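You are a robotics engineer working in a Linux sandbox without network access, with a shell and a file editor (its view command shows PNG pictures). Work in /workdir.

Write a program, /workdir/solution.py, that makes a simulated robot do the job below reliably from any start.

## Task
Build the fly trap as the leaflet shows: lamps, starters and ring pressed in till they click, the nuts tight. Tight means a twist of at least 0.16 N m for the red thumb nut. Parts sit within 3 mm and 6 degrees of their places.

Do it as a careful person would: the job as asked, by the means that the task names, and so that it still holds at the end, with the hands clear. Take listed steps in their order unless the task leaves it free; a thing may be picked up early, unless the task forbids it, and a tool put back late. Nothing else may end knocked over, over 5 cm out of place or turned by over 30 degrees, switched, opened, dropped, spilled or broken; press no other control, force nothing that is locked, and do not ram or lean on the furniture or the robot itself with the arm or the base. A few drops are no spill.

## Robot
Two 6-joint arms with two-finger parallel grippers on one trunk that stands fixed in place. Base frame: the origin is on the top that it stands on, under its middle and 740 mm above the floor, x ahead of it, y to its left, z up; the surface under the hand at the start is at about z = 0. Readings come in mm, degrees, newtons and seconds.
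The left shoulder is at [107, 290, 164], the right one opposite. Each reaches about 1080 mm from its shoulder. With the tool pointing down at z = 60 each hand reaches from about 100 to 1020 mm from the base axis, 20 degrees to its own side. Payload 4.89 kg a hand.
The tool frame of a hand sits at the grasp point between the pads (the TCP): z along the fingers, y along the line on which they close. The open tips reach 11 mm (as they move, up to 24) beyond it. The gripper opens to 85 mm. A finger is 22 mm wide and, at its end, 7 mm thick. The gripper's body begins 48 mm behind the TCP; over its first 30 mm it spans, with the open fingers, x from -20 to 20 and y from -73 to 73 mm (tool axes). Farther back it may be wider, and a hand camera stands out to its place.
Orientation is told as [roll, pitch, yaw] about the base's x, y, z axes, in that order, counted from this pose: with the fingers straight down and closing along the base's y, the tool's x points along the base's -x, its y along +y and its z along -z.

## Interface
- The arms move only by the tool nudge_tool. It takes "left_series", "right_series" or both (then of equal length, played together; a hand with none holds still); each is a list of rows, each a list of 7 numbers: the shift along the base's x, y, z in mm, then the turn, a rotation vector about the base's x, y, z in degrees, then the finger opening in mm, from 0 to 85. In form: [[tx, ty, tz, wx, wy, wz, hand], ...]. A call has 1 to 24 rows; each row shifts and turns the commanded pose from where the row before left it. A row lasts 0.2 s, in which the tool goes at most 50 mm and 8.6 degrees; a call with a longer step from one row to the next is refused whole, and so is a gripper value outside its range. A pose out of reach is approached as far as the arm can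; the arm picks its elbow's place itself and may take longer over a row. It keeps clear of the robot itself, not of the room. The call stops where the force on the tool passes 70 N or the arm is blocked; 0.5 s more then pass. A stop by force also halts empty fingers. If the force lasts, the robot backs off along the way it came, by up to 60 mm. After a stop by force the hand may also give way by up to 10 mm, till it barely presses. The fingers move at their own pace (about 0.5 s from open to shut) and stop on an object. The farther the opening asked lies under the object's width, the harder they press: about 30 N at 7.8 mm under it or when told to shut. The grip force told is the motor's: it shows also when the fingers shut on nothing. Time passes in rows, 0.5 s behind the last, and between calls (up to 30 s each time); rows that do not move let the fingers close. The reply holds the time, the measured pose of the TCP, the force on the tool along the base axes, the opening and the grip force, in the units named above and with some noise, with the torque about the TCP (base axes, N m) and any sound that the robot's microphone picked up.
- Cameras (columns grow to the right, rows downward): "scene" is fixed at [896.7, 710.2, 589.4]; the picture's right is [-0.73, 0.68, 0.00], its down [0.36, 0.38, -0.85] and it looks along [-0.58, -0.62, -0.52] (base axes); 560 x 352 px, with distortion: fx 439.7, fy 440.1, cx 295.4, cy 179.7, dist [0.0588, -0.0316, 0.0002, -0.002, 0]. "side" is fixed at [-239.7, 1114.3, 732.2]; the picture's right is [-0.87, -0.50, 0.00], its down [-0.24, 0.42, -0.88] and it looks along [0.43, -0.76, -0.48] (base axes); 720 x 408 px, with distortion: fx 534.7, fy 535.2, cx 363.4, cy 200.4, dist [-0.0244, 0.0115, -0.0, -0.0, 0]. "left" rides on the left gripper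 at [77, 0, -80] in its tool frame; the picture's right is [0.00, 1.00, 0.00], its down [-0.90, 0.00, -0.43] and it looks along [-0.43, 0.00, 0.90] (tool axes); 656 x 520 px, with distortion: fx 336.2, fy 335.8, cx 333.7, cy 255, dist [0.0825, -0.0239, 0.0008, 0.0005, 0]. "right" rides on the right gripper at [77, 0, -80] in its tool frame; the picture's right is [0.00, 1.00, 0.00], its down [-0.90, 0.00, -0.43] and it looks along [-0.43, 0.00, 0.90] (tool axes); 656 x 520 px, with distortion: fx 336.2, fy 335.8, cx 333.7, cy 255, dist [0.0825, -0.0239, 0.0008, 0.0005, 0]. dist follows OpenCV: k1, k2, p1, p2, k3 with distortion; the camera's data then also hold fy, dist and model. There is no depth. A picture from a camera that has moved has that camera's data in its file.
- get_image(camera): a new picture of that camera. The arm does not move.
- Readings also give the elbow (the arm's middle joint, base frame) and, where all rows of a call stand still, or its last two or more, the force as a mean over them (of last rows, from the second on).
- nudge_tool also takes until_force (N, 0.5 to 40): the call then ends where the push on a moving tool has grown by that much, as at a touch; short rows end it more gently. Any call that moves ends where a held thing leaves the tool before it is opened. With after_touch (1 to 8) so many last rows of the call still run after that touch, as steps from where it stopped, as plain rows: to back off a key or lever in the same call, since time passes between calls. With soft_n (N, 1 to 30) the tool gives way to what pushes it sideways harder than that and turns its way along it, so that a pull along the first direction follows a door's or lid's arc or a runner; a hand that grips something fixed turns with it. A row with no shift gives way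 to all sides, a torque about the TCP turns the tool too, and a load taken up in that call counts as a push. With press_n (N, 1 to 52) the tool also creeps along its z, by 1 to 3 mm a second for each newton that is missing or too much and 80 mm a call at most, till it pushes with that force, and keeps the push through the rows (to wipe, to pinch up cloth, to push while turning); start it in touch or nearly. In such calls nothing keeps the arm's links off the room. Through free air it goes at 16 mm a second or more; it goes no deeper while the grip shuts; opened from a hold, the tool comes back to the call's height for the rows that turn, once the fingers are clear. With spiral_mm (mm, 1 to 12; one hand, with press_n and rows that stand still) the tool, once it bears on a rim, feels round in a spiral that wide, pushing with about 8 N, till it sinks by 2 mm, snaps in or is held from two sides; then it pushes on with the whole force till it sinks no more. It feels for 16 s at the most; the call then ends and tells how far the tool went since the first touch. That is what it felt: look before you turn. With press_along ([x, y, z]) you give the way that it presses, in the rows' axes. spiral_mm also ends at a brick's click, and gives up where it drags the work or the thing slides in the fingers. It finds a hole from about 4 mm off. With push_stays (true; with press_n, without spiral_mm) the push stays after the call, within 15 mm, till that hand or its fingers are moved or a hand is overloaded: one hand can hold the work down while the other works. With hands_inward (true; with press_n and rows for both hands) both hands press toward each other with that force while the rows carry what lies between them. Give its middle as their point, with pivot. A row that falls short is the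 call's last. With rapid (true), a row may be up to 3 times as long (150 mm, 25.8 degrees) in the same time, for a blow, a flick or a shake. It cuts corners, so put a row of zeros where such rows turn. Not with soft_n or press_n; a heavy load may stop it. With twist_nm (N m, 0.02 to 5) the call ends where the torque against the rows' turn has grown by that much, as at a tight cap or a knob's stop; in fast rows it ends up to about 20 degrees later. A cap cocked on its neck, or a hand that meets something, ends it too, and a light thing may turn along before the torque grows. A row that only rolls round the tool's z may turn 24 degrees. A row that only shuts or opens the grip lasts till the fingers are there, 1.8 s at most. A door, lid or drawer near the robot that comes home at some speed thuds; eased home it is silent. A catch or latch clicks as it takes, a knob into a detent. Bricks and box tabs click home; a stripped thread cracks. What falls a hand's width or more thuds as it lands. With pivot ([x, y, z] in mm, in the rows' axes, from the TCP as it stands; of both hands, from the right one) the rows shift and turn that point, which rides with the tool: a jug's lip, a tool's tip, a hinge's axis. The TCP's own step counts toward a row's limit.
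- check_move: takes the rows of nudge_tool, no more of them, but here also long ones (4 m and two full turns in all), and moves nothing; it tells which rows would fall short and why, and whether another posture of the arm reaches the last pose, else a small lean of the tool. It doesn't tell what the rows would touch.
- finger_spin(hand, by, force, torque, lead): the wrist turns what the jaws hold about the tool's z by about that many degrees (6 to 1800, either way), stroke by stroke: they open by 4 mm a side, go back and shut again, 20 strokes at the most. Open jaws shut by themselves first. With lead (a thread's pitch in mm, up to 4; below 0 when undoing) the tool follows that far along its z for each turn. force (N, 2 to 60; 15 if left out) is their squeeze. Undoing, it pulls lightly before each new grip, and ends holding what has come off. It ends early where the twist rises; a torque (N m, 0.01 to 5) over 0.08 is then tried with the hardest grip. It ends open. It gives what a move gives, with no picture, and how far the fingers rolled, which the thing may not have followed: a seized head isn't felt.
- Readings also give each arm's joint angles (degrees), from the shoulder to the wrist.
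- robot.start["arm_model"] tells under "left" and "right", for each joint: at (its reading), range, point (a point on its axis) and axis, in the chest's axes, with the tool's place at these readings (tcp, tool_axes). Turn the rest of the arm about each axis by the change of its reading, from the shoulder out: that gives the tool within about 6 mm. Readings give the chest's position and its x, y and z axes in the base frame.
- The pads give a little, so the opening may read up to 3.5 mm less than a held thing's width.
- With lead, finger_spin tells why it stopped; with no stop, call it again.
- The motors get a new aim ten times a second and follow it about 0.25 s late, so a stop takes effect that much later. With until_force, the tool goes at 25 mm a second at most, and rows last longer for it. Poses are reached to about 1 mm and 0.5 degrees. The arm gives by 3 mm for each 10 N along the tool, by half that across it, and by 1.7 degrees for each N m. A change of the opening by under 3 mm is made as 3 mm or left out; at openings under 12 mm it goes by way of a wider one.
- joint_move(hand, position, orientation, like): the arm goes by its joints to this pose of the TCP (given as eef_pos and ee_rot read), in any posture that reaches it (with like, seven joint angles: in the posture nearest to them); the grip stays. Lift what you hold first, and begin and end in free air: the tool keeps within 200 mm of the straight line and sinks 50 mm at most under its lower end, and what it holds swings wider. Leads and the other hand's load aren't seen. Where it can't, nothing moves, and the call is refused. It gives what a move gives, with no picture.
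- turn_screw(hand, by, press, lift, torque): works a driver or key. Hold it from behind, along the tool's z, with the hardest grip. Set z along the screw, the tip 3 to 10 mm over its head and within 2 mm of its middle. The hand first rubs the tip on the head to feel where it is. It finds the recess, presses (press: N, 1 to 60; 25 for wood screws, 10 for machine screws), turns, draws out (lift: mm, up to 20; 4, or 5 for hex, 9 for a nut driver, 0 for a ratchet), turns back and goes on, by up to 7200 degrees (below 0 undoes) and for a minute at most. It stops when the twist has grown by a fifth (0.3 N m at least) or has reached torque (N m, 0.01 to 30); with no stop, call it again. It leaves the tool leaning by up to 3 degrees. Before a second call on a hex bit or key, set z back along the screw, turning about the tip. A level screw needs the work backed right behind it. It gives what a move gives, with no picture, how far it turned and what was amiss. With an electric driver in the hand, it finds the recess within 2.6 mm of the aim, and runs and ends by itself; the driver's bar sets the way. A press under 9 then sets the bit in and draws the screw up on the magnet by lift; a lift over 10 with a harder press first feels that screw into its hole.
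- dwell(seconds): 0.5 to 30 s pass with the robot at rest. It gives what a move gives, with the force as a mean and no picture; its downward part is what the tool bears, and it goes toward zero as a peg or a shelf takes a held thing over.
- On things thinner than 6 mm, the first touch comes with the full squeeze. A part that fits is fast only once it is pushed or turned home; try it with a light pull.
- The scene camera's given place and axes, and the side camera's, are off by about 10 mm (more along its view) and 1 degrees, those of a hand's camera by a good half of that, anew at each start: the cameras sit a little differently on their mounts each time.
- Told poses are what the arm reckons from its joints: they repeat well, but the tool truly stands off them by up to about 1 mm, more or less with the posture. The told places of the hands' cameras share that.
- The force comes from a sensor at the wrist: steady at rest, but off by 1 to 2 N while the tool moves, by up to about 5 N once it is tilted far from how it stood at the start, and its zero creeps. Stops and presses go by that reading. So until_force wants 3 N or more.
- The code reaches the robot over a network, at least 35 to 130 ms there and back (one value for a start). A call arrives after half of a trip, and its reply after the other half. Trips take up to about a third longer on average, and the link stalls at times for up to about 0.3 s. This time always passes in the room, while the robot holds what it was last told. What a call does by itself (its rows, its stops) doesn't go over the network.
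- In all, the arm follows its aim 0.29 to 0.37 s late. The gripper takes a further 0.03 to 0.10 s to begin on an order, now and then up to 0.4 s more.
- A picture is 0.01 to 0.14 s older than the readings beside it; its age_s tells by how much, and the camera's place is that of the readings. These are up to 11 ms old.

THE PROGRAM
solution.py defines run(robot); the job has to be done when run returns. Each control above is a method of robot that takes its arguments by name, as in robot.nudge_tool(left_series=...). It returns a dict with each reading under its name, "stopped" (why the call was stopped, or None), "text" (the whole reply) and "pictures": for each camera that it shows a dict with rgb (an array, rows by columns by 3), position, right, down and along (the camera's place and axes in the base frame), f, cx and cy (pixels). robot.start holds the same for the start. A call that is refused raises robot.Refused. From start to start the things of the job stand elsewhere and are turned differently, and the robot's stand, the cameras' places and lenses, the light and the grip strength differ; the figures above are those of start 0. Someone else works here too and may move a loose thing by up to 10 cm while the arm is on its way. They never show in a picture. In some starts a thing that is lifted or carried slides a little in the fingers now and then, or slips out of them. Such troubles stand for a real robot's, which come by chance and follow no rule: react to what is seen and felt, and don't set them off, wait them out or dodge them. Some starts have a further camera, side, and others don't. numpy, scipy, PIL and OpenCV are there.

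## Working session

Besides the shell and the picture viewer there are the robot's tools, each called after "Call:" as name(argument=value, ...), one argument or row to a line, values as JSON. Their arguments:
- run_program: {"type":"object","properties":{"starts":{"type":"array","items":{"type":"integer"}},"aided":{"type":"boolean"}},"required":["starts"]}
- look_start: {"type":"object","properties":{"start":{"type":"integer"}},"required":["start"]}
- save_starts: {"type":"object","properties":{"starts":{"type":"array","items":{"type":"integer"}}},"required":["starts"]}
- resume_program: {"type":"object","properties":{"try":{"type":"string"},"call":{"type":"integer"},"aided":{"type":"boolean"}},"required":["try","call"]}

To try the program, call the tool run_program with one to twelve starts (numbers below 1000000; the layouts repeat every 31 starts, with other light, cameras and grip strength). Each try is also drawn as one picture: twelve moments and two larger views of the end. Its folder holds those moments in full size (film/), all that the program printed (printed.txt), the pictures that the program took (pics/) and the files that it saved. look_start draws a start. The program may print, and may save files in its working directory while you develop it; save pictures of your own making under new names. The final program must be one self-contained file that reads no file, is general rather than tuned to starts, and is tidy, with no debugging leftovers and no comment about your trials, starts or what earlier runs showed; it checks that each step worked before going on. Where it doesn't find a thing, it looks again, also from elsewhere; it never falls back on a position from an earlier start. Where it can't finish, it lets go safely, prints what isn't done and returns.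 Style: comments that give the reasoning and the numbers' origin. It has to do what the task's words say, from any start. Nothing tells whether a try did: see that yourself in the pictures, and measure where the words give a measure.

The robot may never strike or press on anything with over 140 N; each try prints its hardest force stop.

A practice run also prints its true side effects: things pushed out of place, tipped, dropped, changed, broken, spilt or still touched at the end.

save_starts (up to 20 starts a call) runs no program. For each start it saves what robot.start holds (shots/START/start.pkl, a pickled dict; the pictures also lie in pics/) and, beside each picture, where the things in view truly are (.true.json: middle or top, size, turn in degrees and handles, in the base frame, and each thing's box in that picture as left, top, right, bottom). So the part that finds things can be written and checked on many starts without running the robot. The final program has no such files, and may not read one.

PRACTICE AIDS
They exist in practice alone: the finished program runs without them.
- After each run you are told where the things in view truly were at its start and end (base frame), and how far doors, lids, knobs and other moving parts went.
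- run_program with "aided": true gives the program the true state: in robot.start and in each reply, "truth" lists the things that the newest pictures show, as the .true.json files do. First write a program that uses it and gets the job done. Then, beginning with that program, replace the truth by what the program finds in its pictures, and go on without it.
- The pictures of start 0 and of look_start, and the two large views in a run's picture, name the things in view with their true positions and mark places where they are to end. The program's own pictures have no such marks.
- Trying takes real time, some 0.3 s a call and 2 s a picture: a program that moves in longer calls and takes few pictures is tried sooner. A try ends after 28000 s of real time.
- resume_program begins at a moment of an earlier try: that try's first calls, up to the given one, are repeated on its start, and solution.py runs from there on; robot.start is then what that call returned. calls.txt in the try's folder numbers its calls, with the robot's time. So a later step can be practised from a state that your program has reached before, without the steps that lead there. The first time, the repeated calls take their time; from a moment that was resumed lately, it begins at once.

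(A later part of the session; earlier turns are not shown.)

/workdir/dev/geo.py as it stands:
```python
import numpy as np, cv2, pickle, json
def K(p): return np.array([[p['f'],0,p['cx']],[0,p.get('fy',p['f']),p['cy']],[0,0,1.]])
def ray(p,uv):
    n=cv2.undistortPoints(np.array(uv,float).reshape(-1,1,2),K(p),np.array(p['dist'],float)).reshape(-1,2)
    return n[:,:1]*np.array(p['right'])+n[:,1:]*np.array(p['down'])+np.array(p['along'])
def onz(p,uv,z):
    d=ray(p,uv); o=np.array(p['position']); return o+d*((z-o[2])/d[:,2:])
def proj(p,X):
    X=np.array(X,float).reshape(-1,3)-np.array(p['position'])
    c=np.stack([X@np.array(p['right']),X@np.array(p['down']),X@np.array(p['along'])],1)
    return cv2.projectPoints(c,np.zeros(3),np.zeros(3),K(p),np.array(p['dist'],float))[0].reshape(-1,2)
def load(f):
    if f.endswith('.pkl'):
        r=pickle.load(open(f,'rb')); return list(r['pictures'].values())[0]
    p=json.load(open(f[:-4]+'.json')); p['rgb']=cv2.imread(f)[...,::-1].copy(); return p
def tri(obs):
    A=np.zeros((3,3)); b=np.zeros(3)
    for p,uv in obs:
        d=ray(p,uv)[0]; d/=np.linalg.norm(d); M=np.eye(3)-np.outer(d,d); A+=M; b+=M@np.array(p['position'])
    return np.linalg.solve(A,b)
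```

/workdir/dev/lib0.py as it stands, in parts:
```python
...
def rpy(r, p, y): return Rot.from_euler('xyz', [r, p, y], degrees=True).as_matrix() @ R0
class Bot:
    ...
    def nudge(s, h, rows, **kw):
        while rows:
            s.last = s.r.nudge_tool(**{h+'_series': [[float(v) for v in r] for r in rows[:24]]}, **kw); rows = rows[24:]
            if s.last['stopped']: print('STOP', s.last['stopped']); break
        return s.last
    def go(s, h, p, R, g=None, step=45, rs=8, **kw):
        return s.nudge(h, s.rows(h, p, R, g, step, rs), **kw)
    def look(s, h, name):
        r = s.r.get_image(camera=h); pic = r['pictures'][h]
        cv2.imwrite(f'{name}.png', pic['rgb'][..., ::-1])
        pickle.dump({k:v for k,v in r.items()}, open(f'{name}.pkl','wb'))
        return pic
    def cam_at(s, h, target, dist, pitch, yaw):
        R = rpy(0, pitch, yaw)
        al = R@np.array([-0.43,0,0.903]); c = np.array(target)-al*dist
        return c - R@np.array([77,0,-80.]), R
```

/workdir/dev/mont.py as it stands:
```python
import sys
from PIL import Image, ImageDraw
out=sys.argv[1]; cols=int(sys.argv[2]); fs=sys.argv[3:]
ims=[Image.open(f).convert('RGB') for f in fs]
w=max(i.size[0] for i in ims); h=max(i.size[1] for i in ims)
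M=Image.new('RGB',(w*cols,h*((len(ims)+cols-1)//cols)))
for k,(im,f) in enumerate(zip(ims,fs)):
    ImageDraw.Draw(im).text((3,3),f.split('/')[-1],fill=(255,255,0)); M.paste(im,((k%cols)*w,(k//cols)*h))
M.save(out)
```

View /workdir/tmp/m1.png

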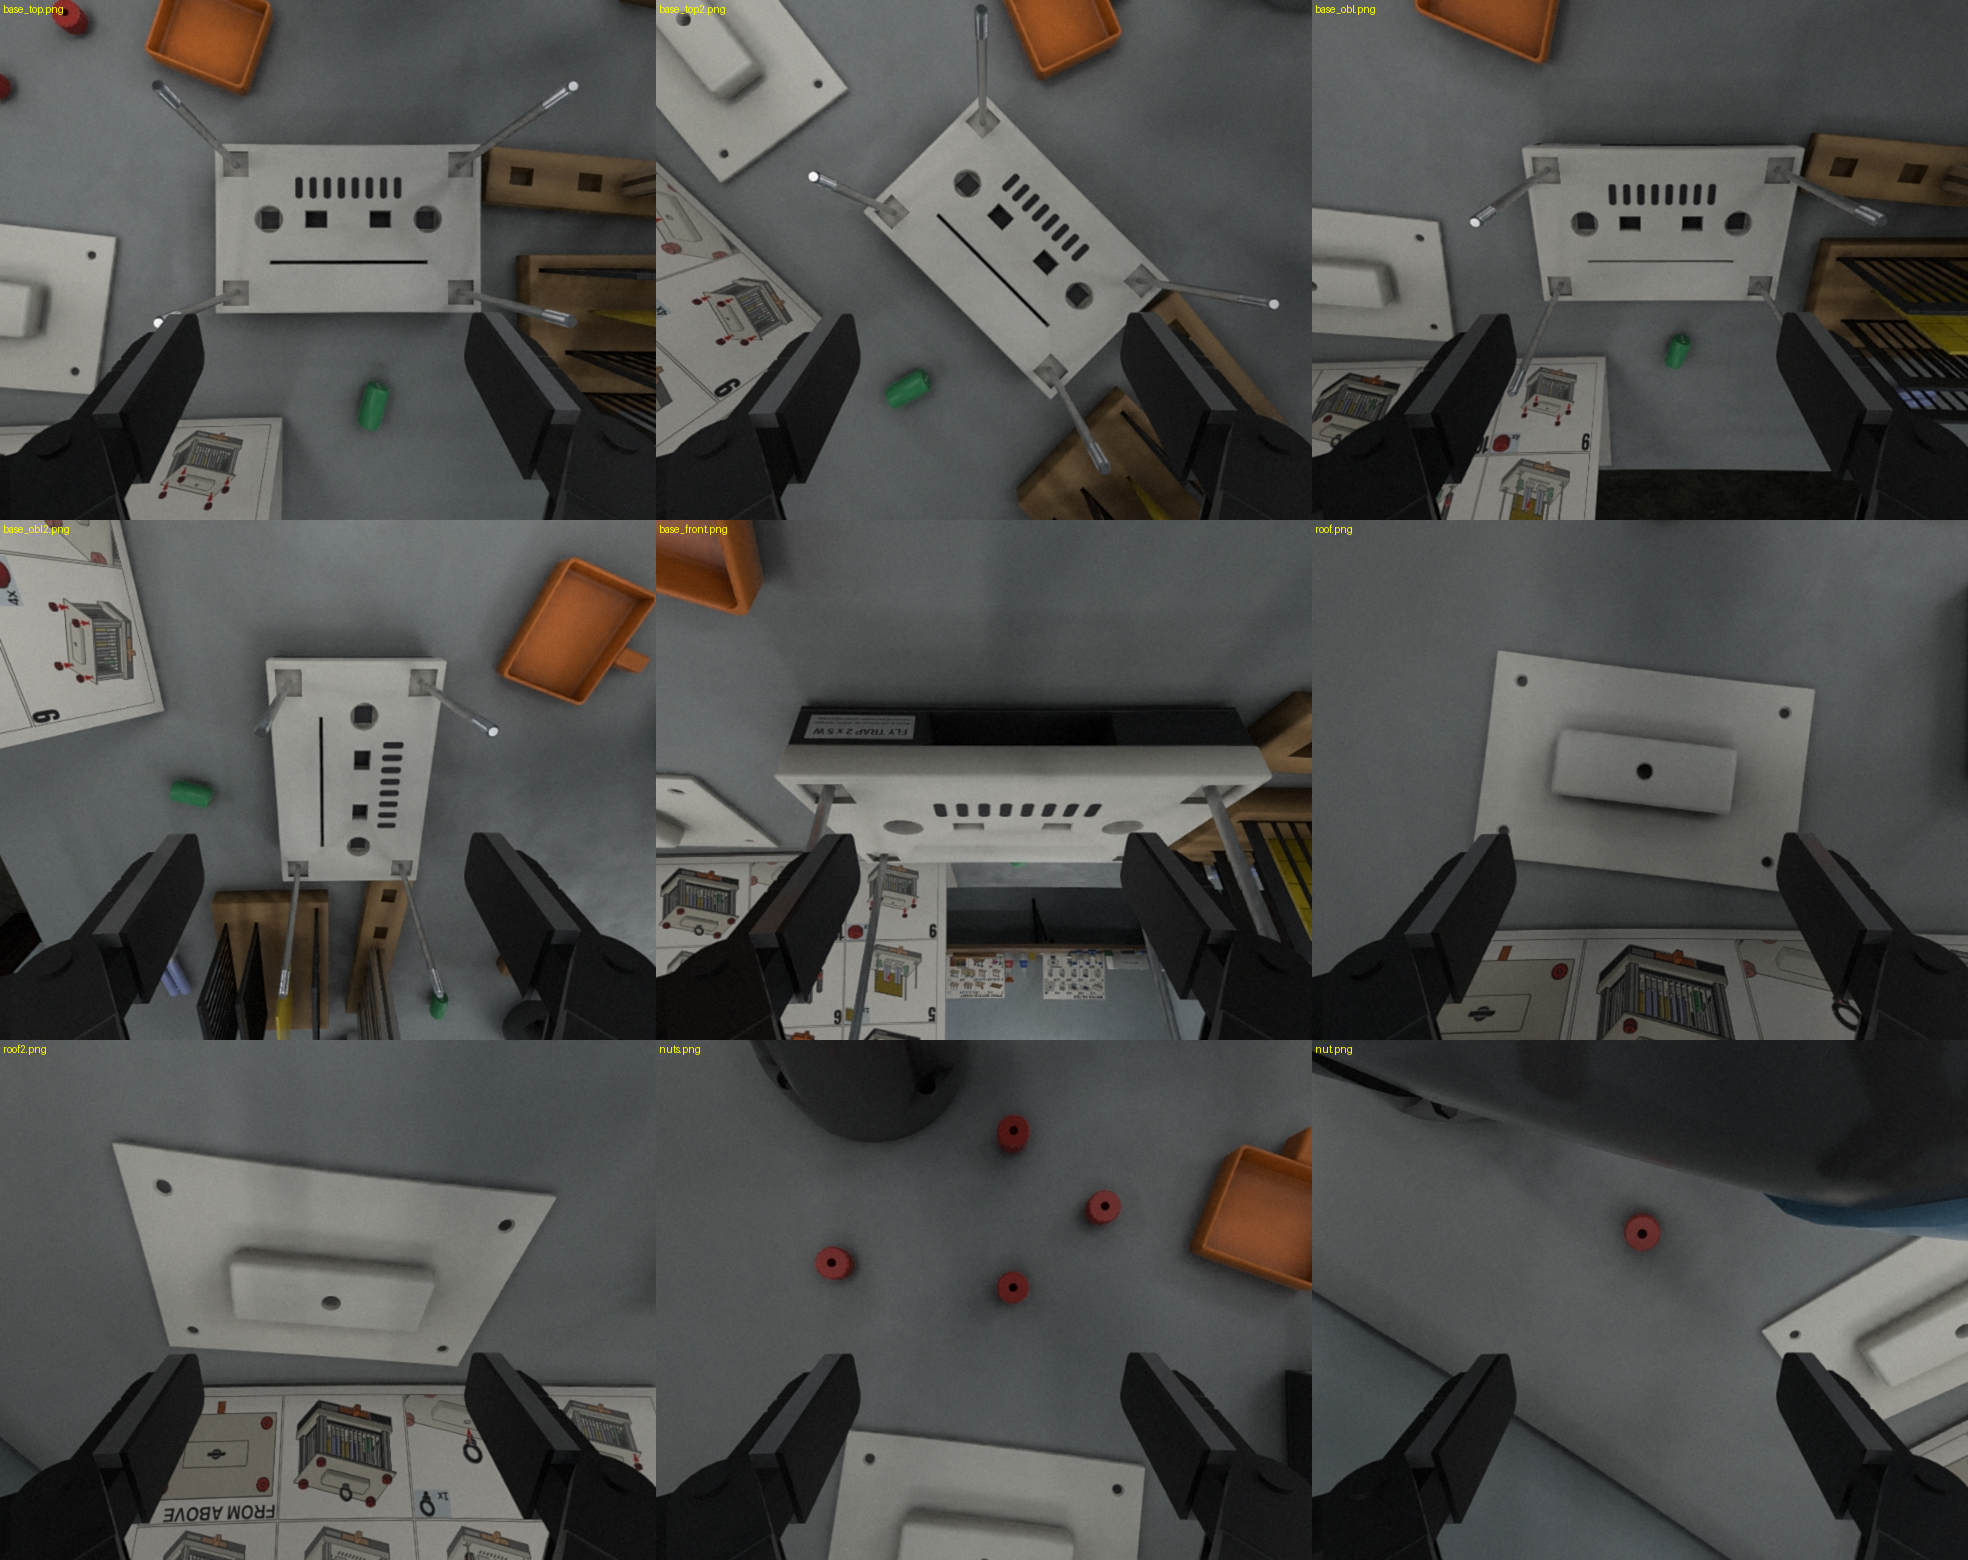

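View /workdir/tmp/m2.png

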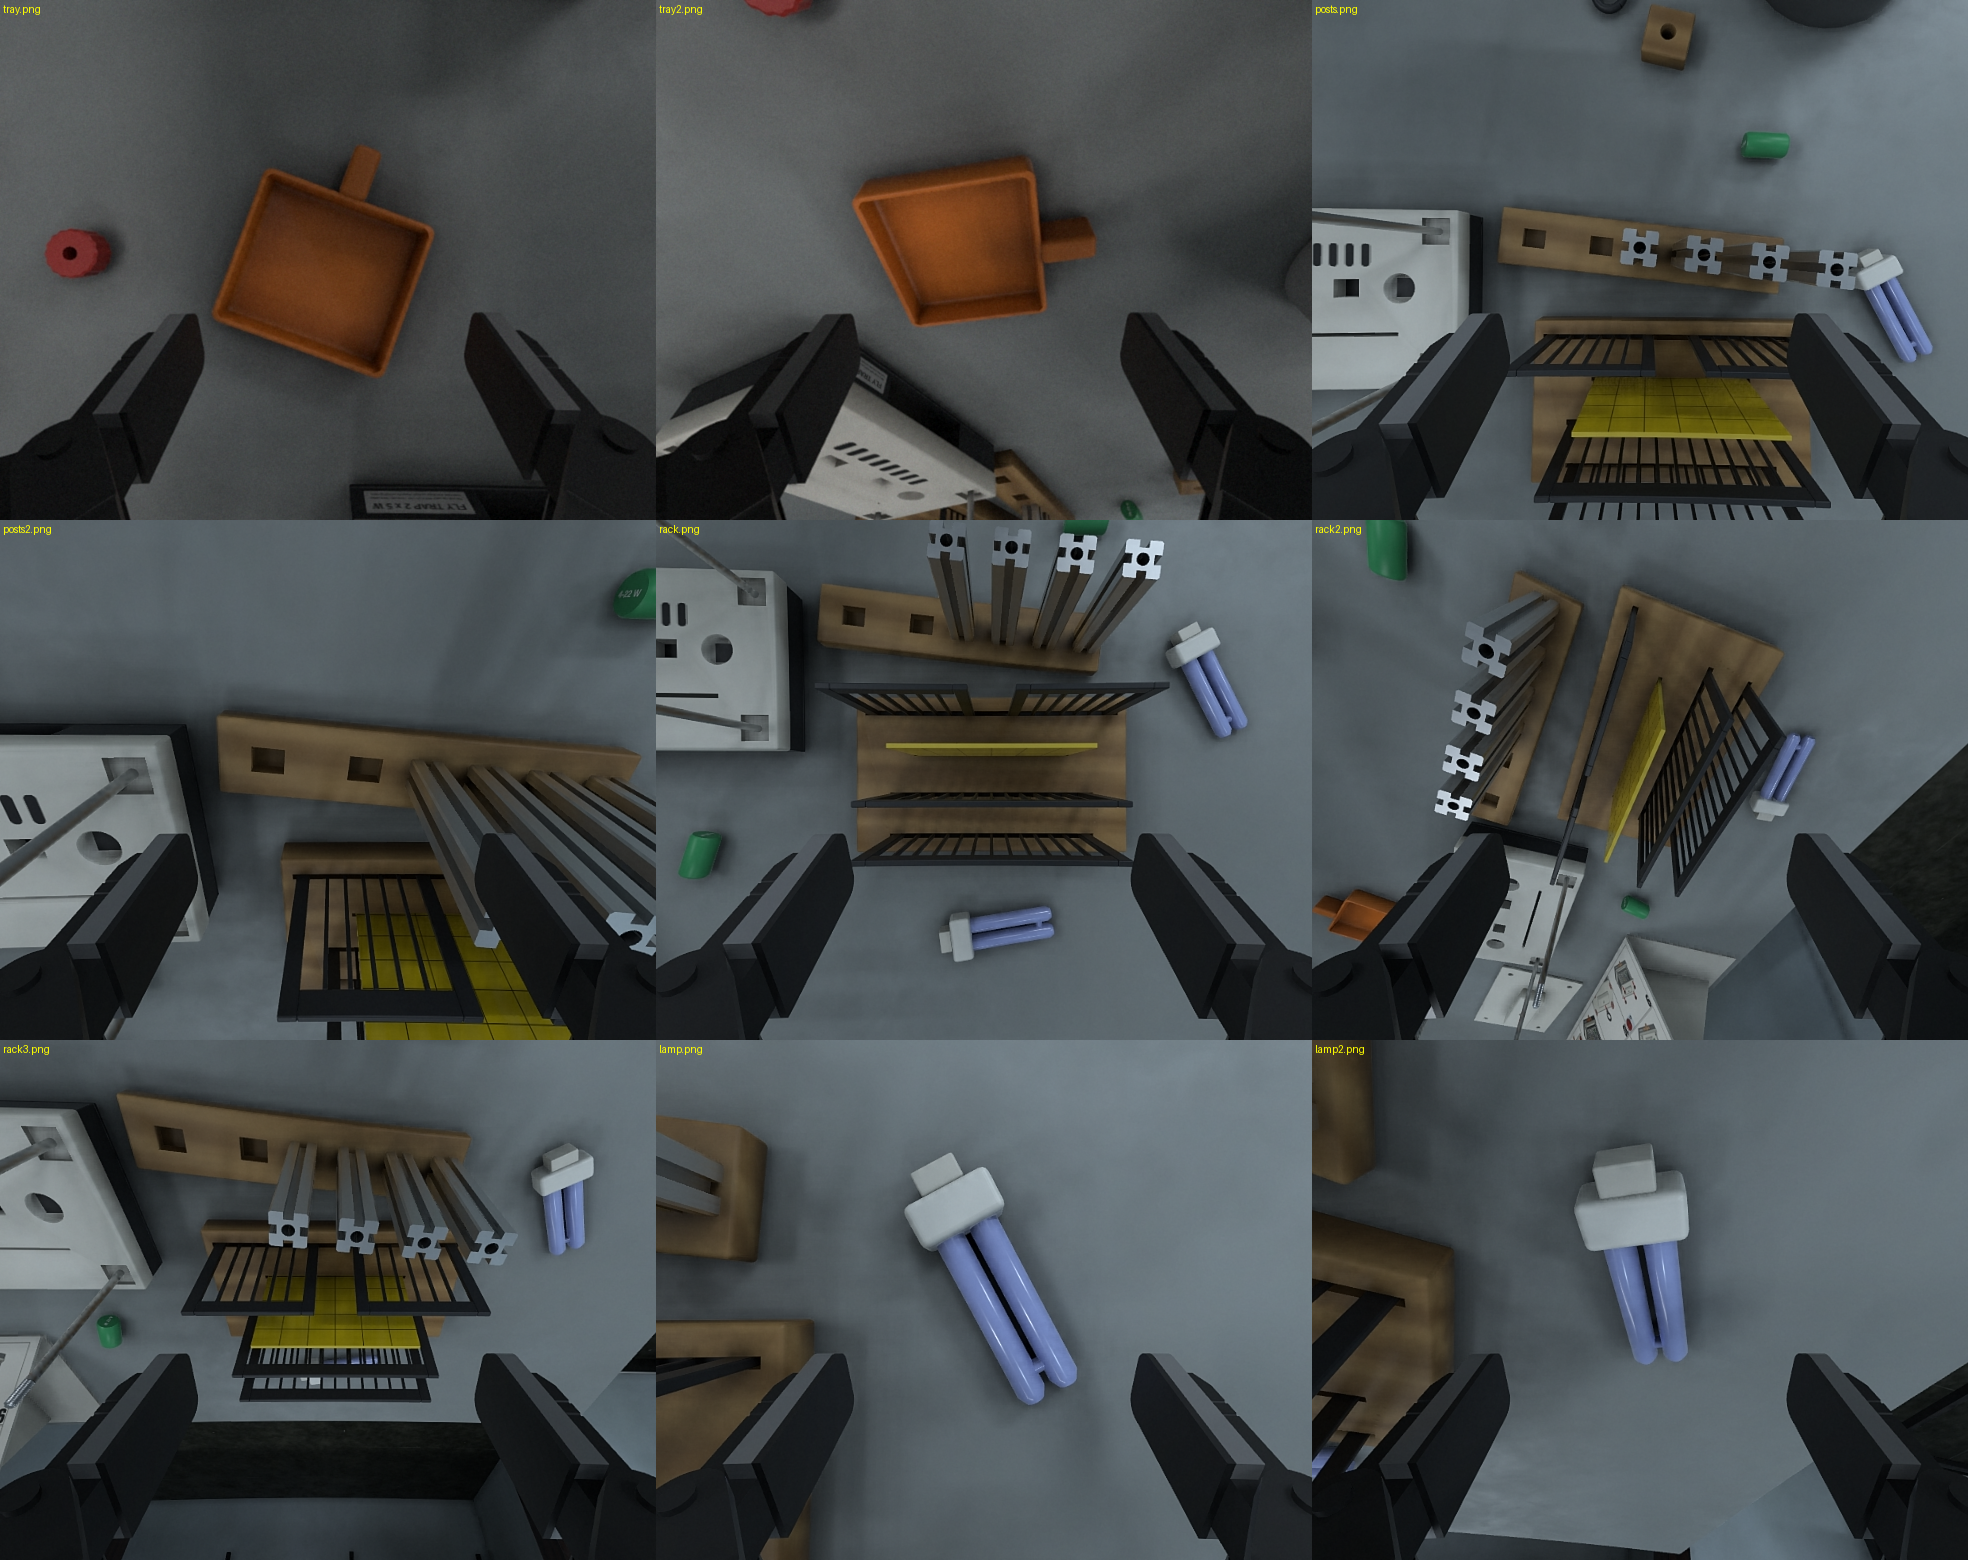

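View /workdir/tmp/m3.png

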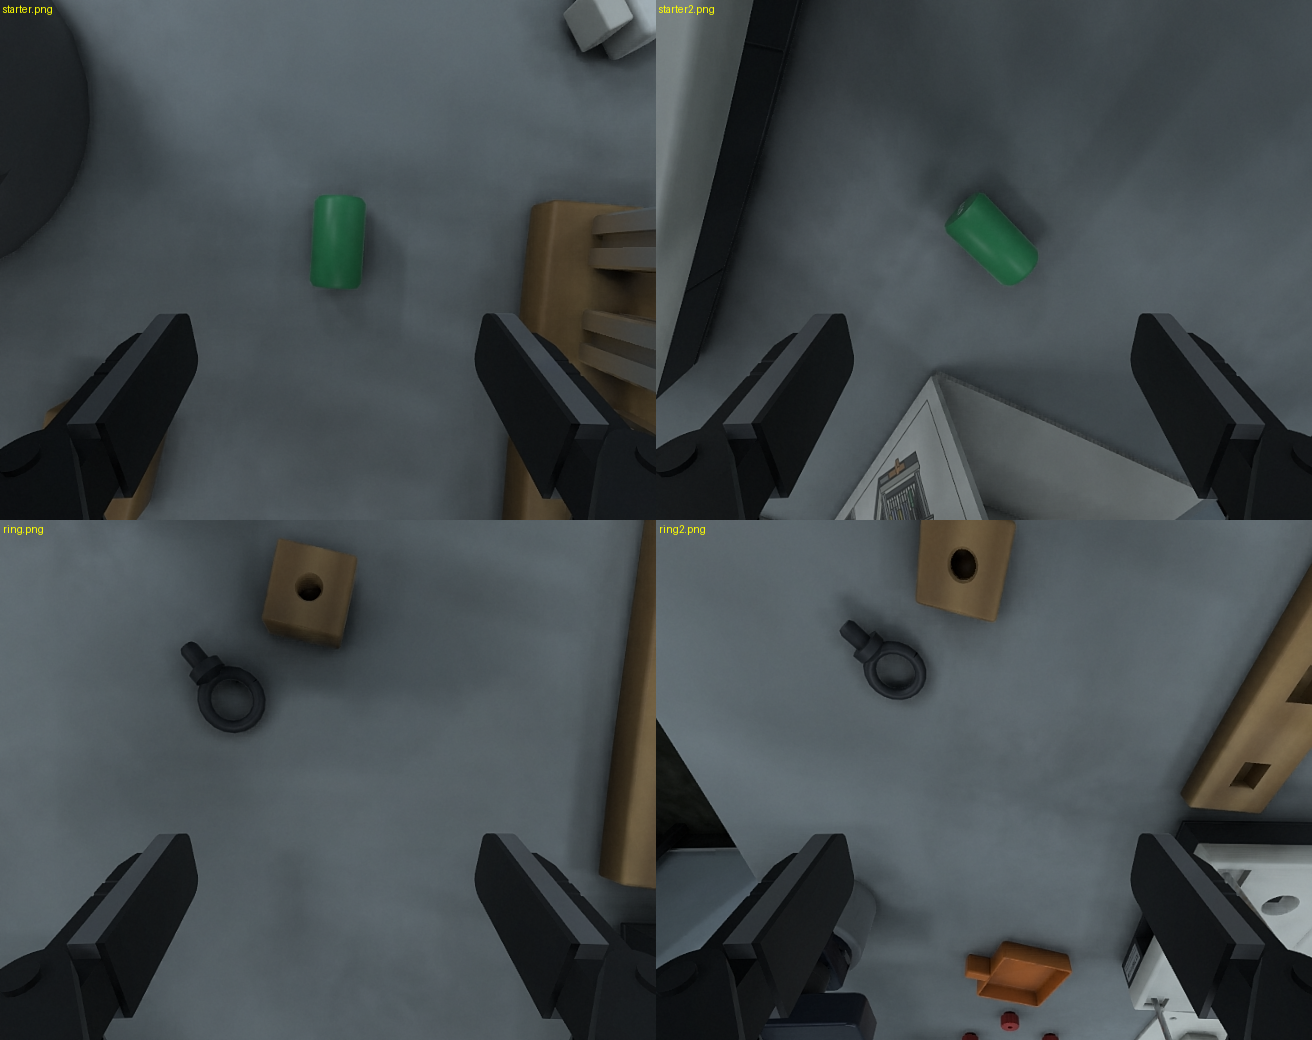

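```bash
cd /workdir
ls -la --time-style=full-iso runs/004_start0 | head -8
python3 -c "
import sys; sys.path.insert(0,'dev')
from geo import *
for n in ['base_top','base_top2','base_obl','base_obl2']:
    p=load(f'runs/004_start0/{n}.pkl'); g=cv2.cvtColor(p['rgb'],cv2.COLOR_RGB2GRAY)
    m=(g<cv2.medianBlur(g,51)*0.65).astype(np.uint8)
    nn,l,st,c=cv2.connectedComponentsWithStats(m)
    P=onz(p,c,42)
    print(n,[tuple(P[i,:2].round(1).tolist()) for i in range(nn) if 60<st[i,4]<800 and 330<P[i,0]<450 and -90<P[i,1]<90])
"

```

```text
total 32116
drwxr-xr-x 4 agent agent    4096 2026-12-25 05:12:36.022408828 +0000 .
drwxr-xr-x 5 agent agent    4096 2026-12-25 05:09:51.114401873 +0000 ..
-rw-r--r-- 1 agent agent 1024051 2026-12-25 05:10:18.714782842 +0000 base_front.pkl
-rw-r--r-- 1 agent agent  467696 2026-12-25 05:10:18.710403037 +0000 base_front.png
-rw-r--r-- 1 agent agent 1024051 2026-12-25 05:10:06.058037909 +0000 base_obl.pkl
-rw-r--r-- 1 agent agent  465806 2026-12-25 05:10:06.054402503 +0000 base_obl.png
-rw-r--r-- 1 agent agent 1024051 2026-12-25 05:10:10.794755137 +0000 base_obl2.pkl
base_top [(336.3, -44.5), (336.1, -32.2), (336.2, -20.2), (336.3, -8.2), (336.3, 3.8), (336.2, 15.8), (336.2, 27.7), (336.2, 39.7), (363.3, -69.9), (363.1, 65.3), (363.4, -29.8), (363.4, 25.3), (399.9, -1.6), (445.6, -49.7)]
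base_top2 [(366.1, -71.6), (339.0, -46.3), (339.0, -34.3), (339.0, -22.2), (365.9, -31.8), (339.0, -10.1), (402.6, -1.3), (339.0, 1.7), (338.9, 13.8), (338.8, 25.7), (338.9, 37.9), (447.7, -47.1), (365.6, 23.3), (365.6, 63.3)]
base_obl [(337.5, -44.4), (337.6, -32.4), (337.5, -20.3), (337.5, -8.4), (337.6, 3.5), (337.7, 15.5), (337.5, 27.4), (337.4, 39.4), (363.4, 64.5), (363.6, -70.0), (363.0, -29.8), (363.2, 24.9), (400.3, 0.1)]
base_obl2 [(369.2, -70.7), (405.9, -9.3), (342.4, -44.4), (369.3, -30.2), (342.7, -32.5), (342.5, -20.6), (342.7, -8.4), (342.5, 3.3), (342.7, 15.3), (369.3, 24.2), (342.6, 27.6), (342.6, 39.7), (369.3, 64.6)]
```

```bash
cd /workdir; cat > dev/ba0.py <<'E'
import sys; sys.path.insert(0,'dev')
from geo import *
from scipy.optimize import least_squares
from scipy.spatial.transform import Rotation as Rot
def corr(p,c):
    R=np.stack([p['right'],p['down'],p['along']],1); q=dict(p)
    q['position']=np.array(p['position'])+R@c[:3]; R=R@Rot.from_rotvec(c[3:6],degrees=True).as_matrix()
    q['right'],q['down'],q['along']=R.T; return q
def blob(p,X,r=7):
    g=cv2.cvtColor(p['rgb'],cv2.COLOR_RGB2GRAY)
    m=(g<cv2.medianBlur(g,51)*0.65).astype(np.uint8)
    nn,l,st,c=cv2.connectedComponentsWithStats(m)
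    P=onz(p,c,X[2]); d=np.linalg.norm(P-X,axis=1); d[st[:,4]<25]=99; i=d.argmin()
    return c[i] if d[i]<r else None
if __name__=='__main__':
    L=lambda n: load(f'runs/004_start0/{n}.pkl')
    obs=[]
    for n,dx in [('base_top',0),('base_top2',2.7),('base_obl',1.2),('base_obl2',6.3),('base_front',None)]:
        p=L(n)
        for k in range(8):
            if dx is None:
                uv=[(284,290),(306,290),(328,290),(350,290),(372,290),(394,290),(415,290),(437,290)][k]
                uv=blob(p,onz(p,[uv],42)[0])
            else: uv=blob(p,np.array([336.2+dx,-44.5+12*k,42]))
            obs.append((p,k,uv))
    for n,pts in [('roof',[(210,160),(472,193),(455,342),(192,310)]),('roof2',[(163,146),(505,185),(442,308),(193,290)])]:
        p=L(n)
        for k,uv in enumerate(pts):
            b=blob(p,onz(p,[uv],3)[0]); 
            if b is not None and (n,k)!=('roof',3) and (n,k)!=('roof',2): obs.append((p,8+k,b))
    for n,pts in [('base_top',{9:(92,255),10:(75,371)}),('base_obl',{9:(108,237),10:(123,326)}),('base_top2',{9:(162,84),10:(68,153)}),('nuts',{8:(214,418),9:(461,449)})]:
        p=L(n)
        for k,uv in pts.items(): obs.append((p,k,blob(p,onz(p,[uv],3)[0])))
    X0=np.array([[338,-44+12*k,42] for k in range(8)]+[[375,-415,3],[400,-230,3],[500,-245,3],[480,-430,3]],float)
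    def f(x):
        X=x[6:].reshape(-1,3); r=[proj(corr(p,x[:6]),X[k])[0]-uv for p,k,uv in obs if uv is not None]
        return np.r_[np.ravel(r),x[:3]/30,x[3:6]/3,(X[11,2]-3)]
    s=least_squares(f,np.r_[np.zeros(6),X0.ravel()],loss='soft_l1',f_scale=0.5)
    np.set_printoptions(precision=2,suppress=True,linewidth=150)
    print(s.x[:6]); print(s.x[6:].reshape(-1,3)); print(s.fun[:-7].reshape(-1,2).T)
E
python3 dev/ba0.py
```

```text
[-1.62  5.27  5.82  0.39  0.76  0.16]
[[ 341.21  -41.48   44.88]
 [ 341.26  -29.73   44.87]
 [ 341.24  -17.96   44.86]
 [ 341.33   -6.26   44.86]
 [ 341.29    5.37   44.94]
 [ 341.33   17.12   44.91]
 [ 341.21   28.85   44.97]
 [ 341.23   40.63   44.94]
 [ 374.54 -417.99    3.4 ]
 [ 396.7  -233.05    3.45]
 [ 501.83 -245.8     3.67]
 [ 480.43 -431.09    3.  ]]
[[-0.22 -0.32 -0.21 -0.21 -0.25 -0.14 -0.02  0.16  0.04  0.06  0.1   0.06  0.15  0.06  0.18  0.21 -0.02  0.04 -0.03  0.13  0.07  0.13  0.13  0.1
  -0.06  0.15 -0.03  0.03 -0.19  0.   -0.03 -0.02  0.24  0.15  0.05  0.08 -0.08 -0.15 -0.29 -0.3   0.16  0.44 -0.11 -0.07  0.15 -0.   -0.28 -0.11
   0.27  0.26  0.03 -0.16 -0.01 -0.15]
 [-0.11  0.15  0.02  0.   -0.07  0.12 -0.07 -0.02 -0.06 -0.01 -0.08 -0.08  0.    0.03  0.15 -0.03  0.1   0.03  0.13  0.17  0.03 -0.11  0.02  0.11
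  -0.11 -0.02  0.16 -0.04  0.22  0.24  0.07  0.05 -0.01 -0.01 -0.08 -0.03 -0.06 -0.02 -0.04 -0.07  0.01  0.2   0.18 -0.16 -0.32  0.    0.09  0.26
   0.04 -0.05 -0.22 -0.18 -0.21 -0.06]]
```

```bash
cd /workdir; cat > dev/ortho.py <<'E'
import sys; sys.path.insert(0,'dev')
from ba0 import *
def ortho(p,o,u,v,ur,vr,s=6,grid=10,gain=1.0):
    o,u,v=map(lambda a:np.array(a,float),(o,u,v))
    U,V=np.meshgrid(np.arange(ur[0],ur[1],1/s),np.arange(vr[0],vr[1],1/s))
    X=o+U[...,None]*u+V[...,None]*v
    uv=proj(p,X.reshape(-1,3)).reshape(*U.shape,2).astype(np.float32)
    im=cv2.remap(p['rgb'],uv[...,0],uv[...,1],cv2.INTER_CUBIC)[...,::-1].copy()
    im=np.clip(im*gain,0,255).astype(np.uint8)
    ov=im.copy()
    for a in np.arange(np.ceil(ur[0]/grid)*grid,ur[1],grid):
        x=int(round((a-ur[0])*s)); cv2.line(ov,(x,0),(x,im.shape[0]),(0,255,255),1); cv2.putText(im,'%g'%a,(x+1,10),0,0.35,(0,255,0)); cv2.putText(ov,'%g'%a,(x+1,10),0,0.35,(0,255,0))
    for a in np.arange(np.ceil(vr[0]/grid)*grid,vr[1],grid):
        y=int(round((a-vr[0])*s)); cv2.line(ov,(0,y),(im.shape[1],y),(0,255,255),1); cv2.putText(im,'%g'%a,(1,y-1),0,0.35,(0,255,0)); cv2.putText(ov,'%g'%a,(1,y-1),0,0.35,(0,255,0))
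    return cv2.addWeighted(im,0.7,ov,0.3,0)
E
python3 -c "
import sys; sys.path.insert(0,'dev')
from ortho import *
c=np.array([-1.62,5.27,5.82,0.39,0.76,0.16])
p=corr(load('runs/004_start0/base_top.pkl'),c)
a=ortho(p,[376,-0.4,44.9],[0,1,0],[1,0,0],(-120,120),(-80,80),6)
cv2.imwrite('tmp/o.png',a)
p=corr(load('runs/004_start0/roof.pkl'),c)
P=onz(p,[(186,131),(502.5,169),(478,372)],3.4); print(P,np.linalg.norm(P[1]-P[0]))
"

```

```text
[[ 354.48086707 -433.91988217    3.4       ]
 [ 380.30010061 -212.71655111    3.4       ]
 [ 522.47020751 -229.90514564    3.4       ]] 222.7050661585749
```

View /workdir/tmp/o.png

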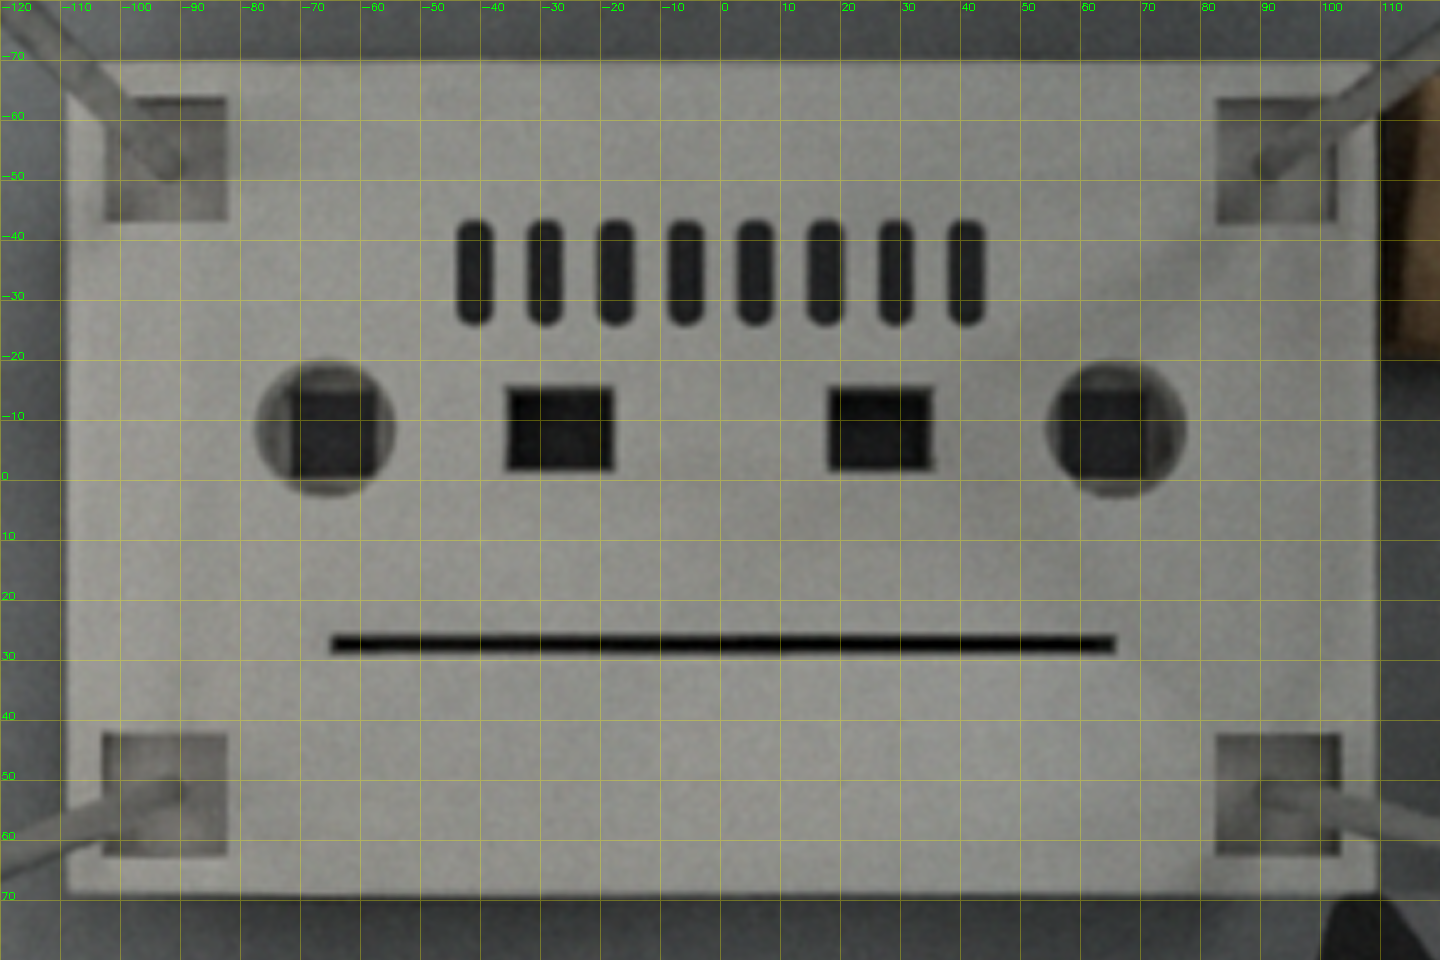

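```bash
cd /workdir; cat dev/lib0.py > solution.py; cat >> solution.py <<'E'
def run(robot):
    b = Bot(robot)
    def show(h,t=''): print(t,b.last['time'],b.last[h+'_eef_pos'],b.last[h+'_ee_rot'],b.last[h+'_ft_force'],b.last[h+'_opening'],b.last[h+'_gripper_force'],b.last['stopped'])
    h='right'
    b.go(h,[380,-100,330],rpy(0,0,90)); show(h)
    for i in range(3):
        b.nudge(h,[[0,0,0,0,0,0,85]]); show(h,'zero')
    b.last=robot.dwell(seconds=2); show(h,'dwell')
    for i in range(4):
        b.nudge(h,[[0.3,0,0,0,0,0.2,85]]); show(h,'0.3')
    b.go(h,[380,-100,330],rpy(0,0,0)); show(h)
    b.go('left',[400,300,420],rpy(0,0,-90))
    p,R=b.cam_at('left',[380,-100,370],260,-60,-90)
    b.go('left',p,R); show('left'); b.nudge('left',[[0,0,0,0,0,0,85]])
    b.look('left','g_side'); 
    b.go(h,[380,-100,330],rpy(0,0,-90)); b.nudge(h,[[0,0,0,0,0,0,85]])
    b.look('left','g_85');b.look(h,'f_85')
    for g in (60,40,20,0):
        b.nudge(h,[[0,0,0,0,0,0,g]]); show(h); b.look('left',f'g_{g}'); b.look(h,f'f_{g}')
    b.go('left',[400,300,420],rpy(0,0,-90))
    b.go('left',[400,300,420],rpy(0,-40,-140)); b.look('left','pole1')
    b.go('left',[400,300,500],rpy(0,-65,-140)); b.look('left','pole2')
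    b.go('left',[400,300,500],rpy(0,0,-70))
    b.go('left',[400,400,500],rpy(0,0,0))
    b.go('left',[400,400,500],rpy(0,-50,45)); b.look('left','room1')
    b.go('left',[400,500,500],rpy(0,-50,120)); b.look('left','room2')
    b.go('left',[400,500,500],rpy(0,0,60))
    b.go(h,[350,-300,450],rpy(0,-40,-90)); b.look(h,'room3')
    b.go(h,[300,-200,450],rpy(0,0,0))
    b.go(h,[300,-200,450],rpy(0,0,80))
    b.go(h,[300,-200,450],rpy(0,-30,150)); b.look(h,'pole3')
    b.go(h,[300,-200,300],rpy(0,0,80))
    b.go(h,[300,-200,300],rpy(0,0,0))
    for (x,y,z) in [(300,-200,40),(250,50,40),(425,-1,80),(600,50,40)]:
        b.go(h,[x,y,260],rpy(0,0,0)); b.go(h,[x,y,z],rpy(0,0,0)); show(h)
        b.nudge(h,[[0,0,-2,0,0,0,0]]*14,until_force=4); show(h,'touch'); 
        b.last=robot.dwell(seconds=0.5); show(h,'dwell')
        b.nudge(h,[[0,0,-1,0,0,0,0]]); show(h,'-1')
        b.nudge(h,[[0,0,-1,0,0,0,0]]); show(h,'-1')
        b.go(h,[x,y,260],rpy(0,0,0))
    r=robot.check_move(right_series=[[-450,320,-230,0,0,0,40]]); print(r['text'],list(r))
    r=robot.check_move(right_series=[[-600,-50,0,0,0,0,40]]); print(r['text'],list(r))
    r=robot.check_move(right_series=[[-100,-50,0,0,0,0,40]]); print(r['text'],list(r))
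E
```

```text
(no output)
```

Call:
run_program(
  starts=[0],
)

```text
start 0: the program ran to its end; ended at 113 s after 81 calls; force stops 0; side effects: none; picture: runs/005_start0/film.png
truly, at the start (base frame, mm): wide grille middle [483.0, 280.0, 59.0], turned -90.0 degrees; narrow grille middle [411.0, 341.0, 59.0], turned -90.0 degrees; wide grille middle [519.0, 280.0, 59.0], turned -90.0 degrees; narrow grille middle [411.0, 219.0, 59.0], turned -90.0 degrees; yellow trap card middle [447.0, 280.0, 59.0], turned -90.0 degrees; grooved post middle [347.0, 362.0, 72.0], turned -96.0 degrees; grooved post middle [343.0, 327.0, 72.0], turned -96.0 degrees; grooved post middle [340.0, 291.0, 72.0], turned -96.0 degrees; grooved post middle [336.0, 255.0, 72.0], turned -96.0 degrees; fly trap roof middle [438.0, -331.0, 12.0], turned -97.0 degrees; orange catch tray middle [183.0, -118.0, 10.0], turned -110.0 degrees; blue lamp middle [382.0, 473.0, 8.0], turned 118.0 degrees; lamp starter middle [241.0, 363.0, 11.0], turned -93.0 degrees; blue lamp middle [607.0, 285.0, 8.0], turned -172.0 degrees; lamp starter middle [535.0, 24.0, 11.0], turned 163.0 degrees; red thumb nut middle [229.0, -443.0, 8.0], turned -57.0 degrees
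truly, at the end (base frame, mm): wide grille middle [483.0, 280.0, 59.0], turned -90.0 degrees; narrow grille middle [411.0, 341.0, 59.0], turned -90.0 degrees; wide grille middle [519.0, 280.0, 59.0], turned -90.0 degrees; narrow grille middle [411.0, 219.0, 59.0], turned -90.0 degrees; yellow trap card middle [447.0, 280.0, 59.0], turned -90.0 degrees; grooved post middle [347.0, 362.0, 72.0], turned -96.0 degrees; grooved post middle [343.0, 327.0, 72.0], turned -96.0 degrees; grooved post middle [340.0, 291.0, 72.0], turned -96.0 degrees; grooved post middle [336.0, 255.0, 72.0], turned -96.0 degrees; fly trap roof middle [438.0, -331.0, 12.0], turned -97.0 degrees; orange catch tray middle [183.0, -118.0, 10.0], turned -110.0 degrees; blue lamp middle [382.0, 473.0, 8.0], turned 118.0 degrees; lamp starter middle [241.0, 363.0, 11.0], turned -93.0 degrees; blue lamp middle [607.0, 285.0, 8.0], turned -172.0 degrees; lamp starter middle [535.0, 24.0, 11.0], turned 163.0 degrees; red thumb nut middle [229.0, -443.0, 8.0], turned -57.0 degrees
 got
touch 86.2 [250.4, 49.3, 24.1] [0.0, 0.1, 0.1] [0.4, 0.4, 0.8] 0.0 23.9 stopped in row 10 (right hand): the force on the tool changed by as much as was asked; the commanded pose now lies on the row's line, as far along as the tool got
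dwell 87.3 [250.4, 49.3, 24.1] [0.0, 0.1, 0.1] [0.2, 0.3, 0.6] 0.0 23.8 None
-1 88.2 [250.4, 49.3, 24.1] [0.0, 0.1, 0.1] [-0.7, -0.1, 2.4] 0.0 23.9 None
-1 89.2 [250.4, 49.3, 24.1] [0.0, 0.1, 0.0] [-0.6, -1.2, 5.5] 0.0 23.7 None
 94.4 [424.7, -0.6, 80.6] [-0.3, 0.3, 0.1] [0.5, 0.2, -0.2] 84.8 0.1 None
STOP stopped in row 8 (right hand): the force on the tool changed by as much as was asked; the commanded pose now lies on the row's line, as far along as the tool got
touch 96.5 [424.5, -0.9, 69.2] [-0.2, 0.3, 0.1] [0.4, 0.1, 0.7] 0.0 22.6 stopped in row 8 (right hand): the force on the tool changed by as much as was asked; the commanded pose now lies on the row's line, as far along as the tool got
dwell 97.6 [424.5, -0.9, 69.2] [-0.2, 0.3, 0.1] [0.4, 0.2, 0.4] 0.0 23.1 None
-1 98.5 [424.5, -0.9, 69.1] [-0.2, 0.2, 0.1] [-0.3, -0.8, 2.4] 0.0 19.6 None
-1 99.5 [424.5, -0.9, 69.1] [-0.2, 0.2, 0.1] [-1.0, -0.6, 5.0] 0.0 20.1 None
 104.7 [599.7, 50.3, 41.2] [-0.1, 0.1, 0.1] [0.3, 0.4, 0.1] 85.3 0.1 None
STOP stopped in row 10 (right hand): the force on the tool changed by as much as was asked; the commanded pose now lies on the row's line, as far along as the tool got
touch 107.3 [600.2, 50.3, 24.2] [-0.1, 0.1, 0.1] [0.7, 0.4, 0.2] 0.0 21.8 stopped in row 10 (right hand): the force on the tool changed by as much as was asked; the commanded pose now lies on the row's line, as far along as the tool got
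dwell 108.5 [600.2, 50.3, 24.2] [-0.1, 0.1, 0.1] [0.0, 0.2, 0.2] 0.0 22.7 None
-1 109.4 [600.2, 50.3, 24.1] [-0.1, 0.1, 0.1] [0.0, 0.0, 2.7] 0.0 21.8 None
-1 110.3 [600.1, 50.3, 24.1] [-0.1, 0.0, 0.1] [-0.7, -0.4, 4.8] 0.0 21.8 None
right hand would fall short: row 1 (row 1: the arm would meet the other arm; short by 209.0 mm and 0.0 degrees; no clear posture reaches the last pose from here) ['stopped', 'text', 'right hand would fall short', 'pictures']
right hand would fall short: row 1 (row 1: the arm would meet the robot's body; short by 55.0 mm and 0.0 degrees; no clear posture reaches the last pose from here; it does with the tool turned by [-21.0, 21.0, 0.0] degrees about the base axes) ['stopped', 'text', 'right hand would fall short', 'pictures']
every row is in reach ['stopped', 'text', 'every row is in reach', 'pictures']
```

```bash
cd /workdir/runs/005_start0; head -28 printed.txt | cut -c1-150; python3 ../../dev/mont.py ../../tmp/m1.png 3 g_side.png g_85.png g_20.png pole1.png pole2.png pole3.png room1.png room2.png room3.png; python3 -c "
from PIL import Image
im=Image.open('../../tmp/m1.png'); im.resize((1476,1170),Image.LANCZOS).save('../../tmp/m1.png')"
```

```text
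 3.1 [379.2, -100.5, 330.5] [0.2, 0.0, 90.1] [0.5, -0.3, -0.3] 85.3 0.0 None
zero 4.1 [379.4, -100.3, 330.4] [0.2, 0.1, 90.0] [0.2, -0.1, -0.4] 85.3 0.2 None
zero 5.0 [379.4, -100.3, 330.4] [0.2, 0.1, 90.0] [0.2, -0.2, -0.3] 85.3 0.1 None
zero 5.9 [379.4, -100.3, 330.4] [0.2, 0.1, 90.0] [0.0, -0.1, -0.3] 85.3 0.1 None
dwell 8.5 [379.4, -100.3, 330.4] [0.2, 0.1, 90.0] [0.3, -0.2, -0.1] 85.3 0.3 None
0.3 9.4 [379.4, -100.3, 330.4] [0.2, 0.1, 90.0] [0.7, 0.1, 0.1] 85.3 0.0 None
0.3 10.3 [380.6, -100.2, 330.2] [0.3, 0.1, 90.5] [0.1, -0.3, -0.6] 85.3 0.0 None
0.3 11.3 [380.4, -100.2, 330.2] [0.2, 0.1, 90.5] [0.1, -0.3, -0.5] 85.3 0.1 None
0.3 12.2 [380.5, -100.2, 330.2] [0.2, 0.1, 90.5] [0.5, 0.0, -0.7] 85.3 0.0 None
 15.4 [380.4, -100.2, 330.0] [-0.2, 0.2, 0.3] [0.1, -0.2, 0.3] 85.3 0.0 None
 20.9 [379.2, 51.5, 417.7] [-0.1, -59.6, -89.7] [1.9, 5.5, 1.9] 85.3 0.1 None
 27.4 [380.4, -100.4, 330.5] [0.0, -0.1, -90.0] [-0.2, 0.1, -0.1] 59.9 0.1 None
 28.9 [380.4, -100.4, 330.4] [0.0, -0.1, -90.0] [0.1, 0.4, -0.2] 40.0 0.1 None
 30.4 [380.4, -100.4, 330.4] [0.0, -0.1, -90.0] [0.3, -0.2, 0.1] 20.0 0.0 None
 31.8 [380.4, -100.4, 330.4] [0.0, -0.1, -90.0] [0.1, 0.3, 0.2] 0.0 22.6 None
 72.2 [300.1, -200.3, 40.8] [-0.1, 0.2, 0.1] [0.2, -0.3, 0.1] 85.3 0.2 None
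STOP stopped in row 11 (right hand): the force on the tool changed by as much as was asked; the commanded pose now lies on the row's line, as far alon
touch 74.9 [300.2, -200.3, 23.9] [-0.1, 0.0, 0.1] [0.5, 0.0, 1.0] 0.0 23.8 stopped in row 11 (right hand): the force on the tool changed by as much as
dwell 76.0 [300.2, -200.3, 24.0] [-0.1, 0.0, 0.1] [0.2, 0.2, 0.7] 0.0 24.2 None
-1 76.9 [300.2, -200.3, 23.9] [-0.1, 0.0, 0.1] [-0.6, 0.1, 3.5] 0.0 23.9 None
-1 77.9 [300.2, -200.3, 23.9] [-0.1, 0.0, 0.1] [-1.0, -0.6, 6.2] 0.0 24.0 None
 83.5 [250.2, 49.0, 40.3] [-0.1, 0.2, 0.1] [0.3, -0.2, 0.2] 85.3 0.0 None
STOP stopped in row 10 (right hand): the force on the tool changed by as much as was asked; the commanded pose now lies on the row's line, as far alon
touch 86.2 [250.4, 49.3, 24.1] [0.0, 0.1, 0.1] [0.4, 0.4, 0.8] 0.0 23.9 stopped in row 10 (right hand): the force on the tool changed by as much as wa
dwell 87.3 [250.4, 49.3, 24.1] [0.0, 0.1, 0.1] [0.2, 0.3, 0.6] 0.0 23.8 None
-1 88.2 [250.4, 49.3, 24.1] [0.0, 0.1, 0.1] [-0.7, -0.1, 2.4] 0.0 23.9 None
-1 89.2 [250.4, 49.3, 24.1] [0.0, 0.1, 0.0] [-0.6, -1.2, 5.5] 0.0 23.7 None
 94.4 [424.7, -0.6, 80.6] [-0.3, 0.3, 0.1] [0.5, 0.2, -0.2] 84.8 0.1 None
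```

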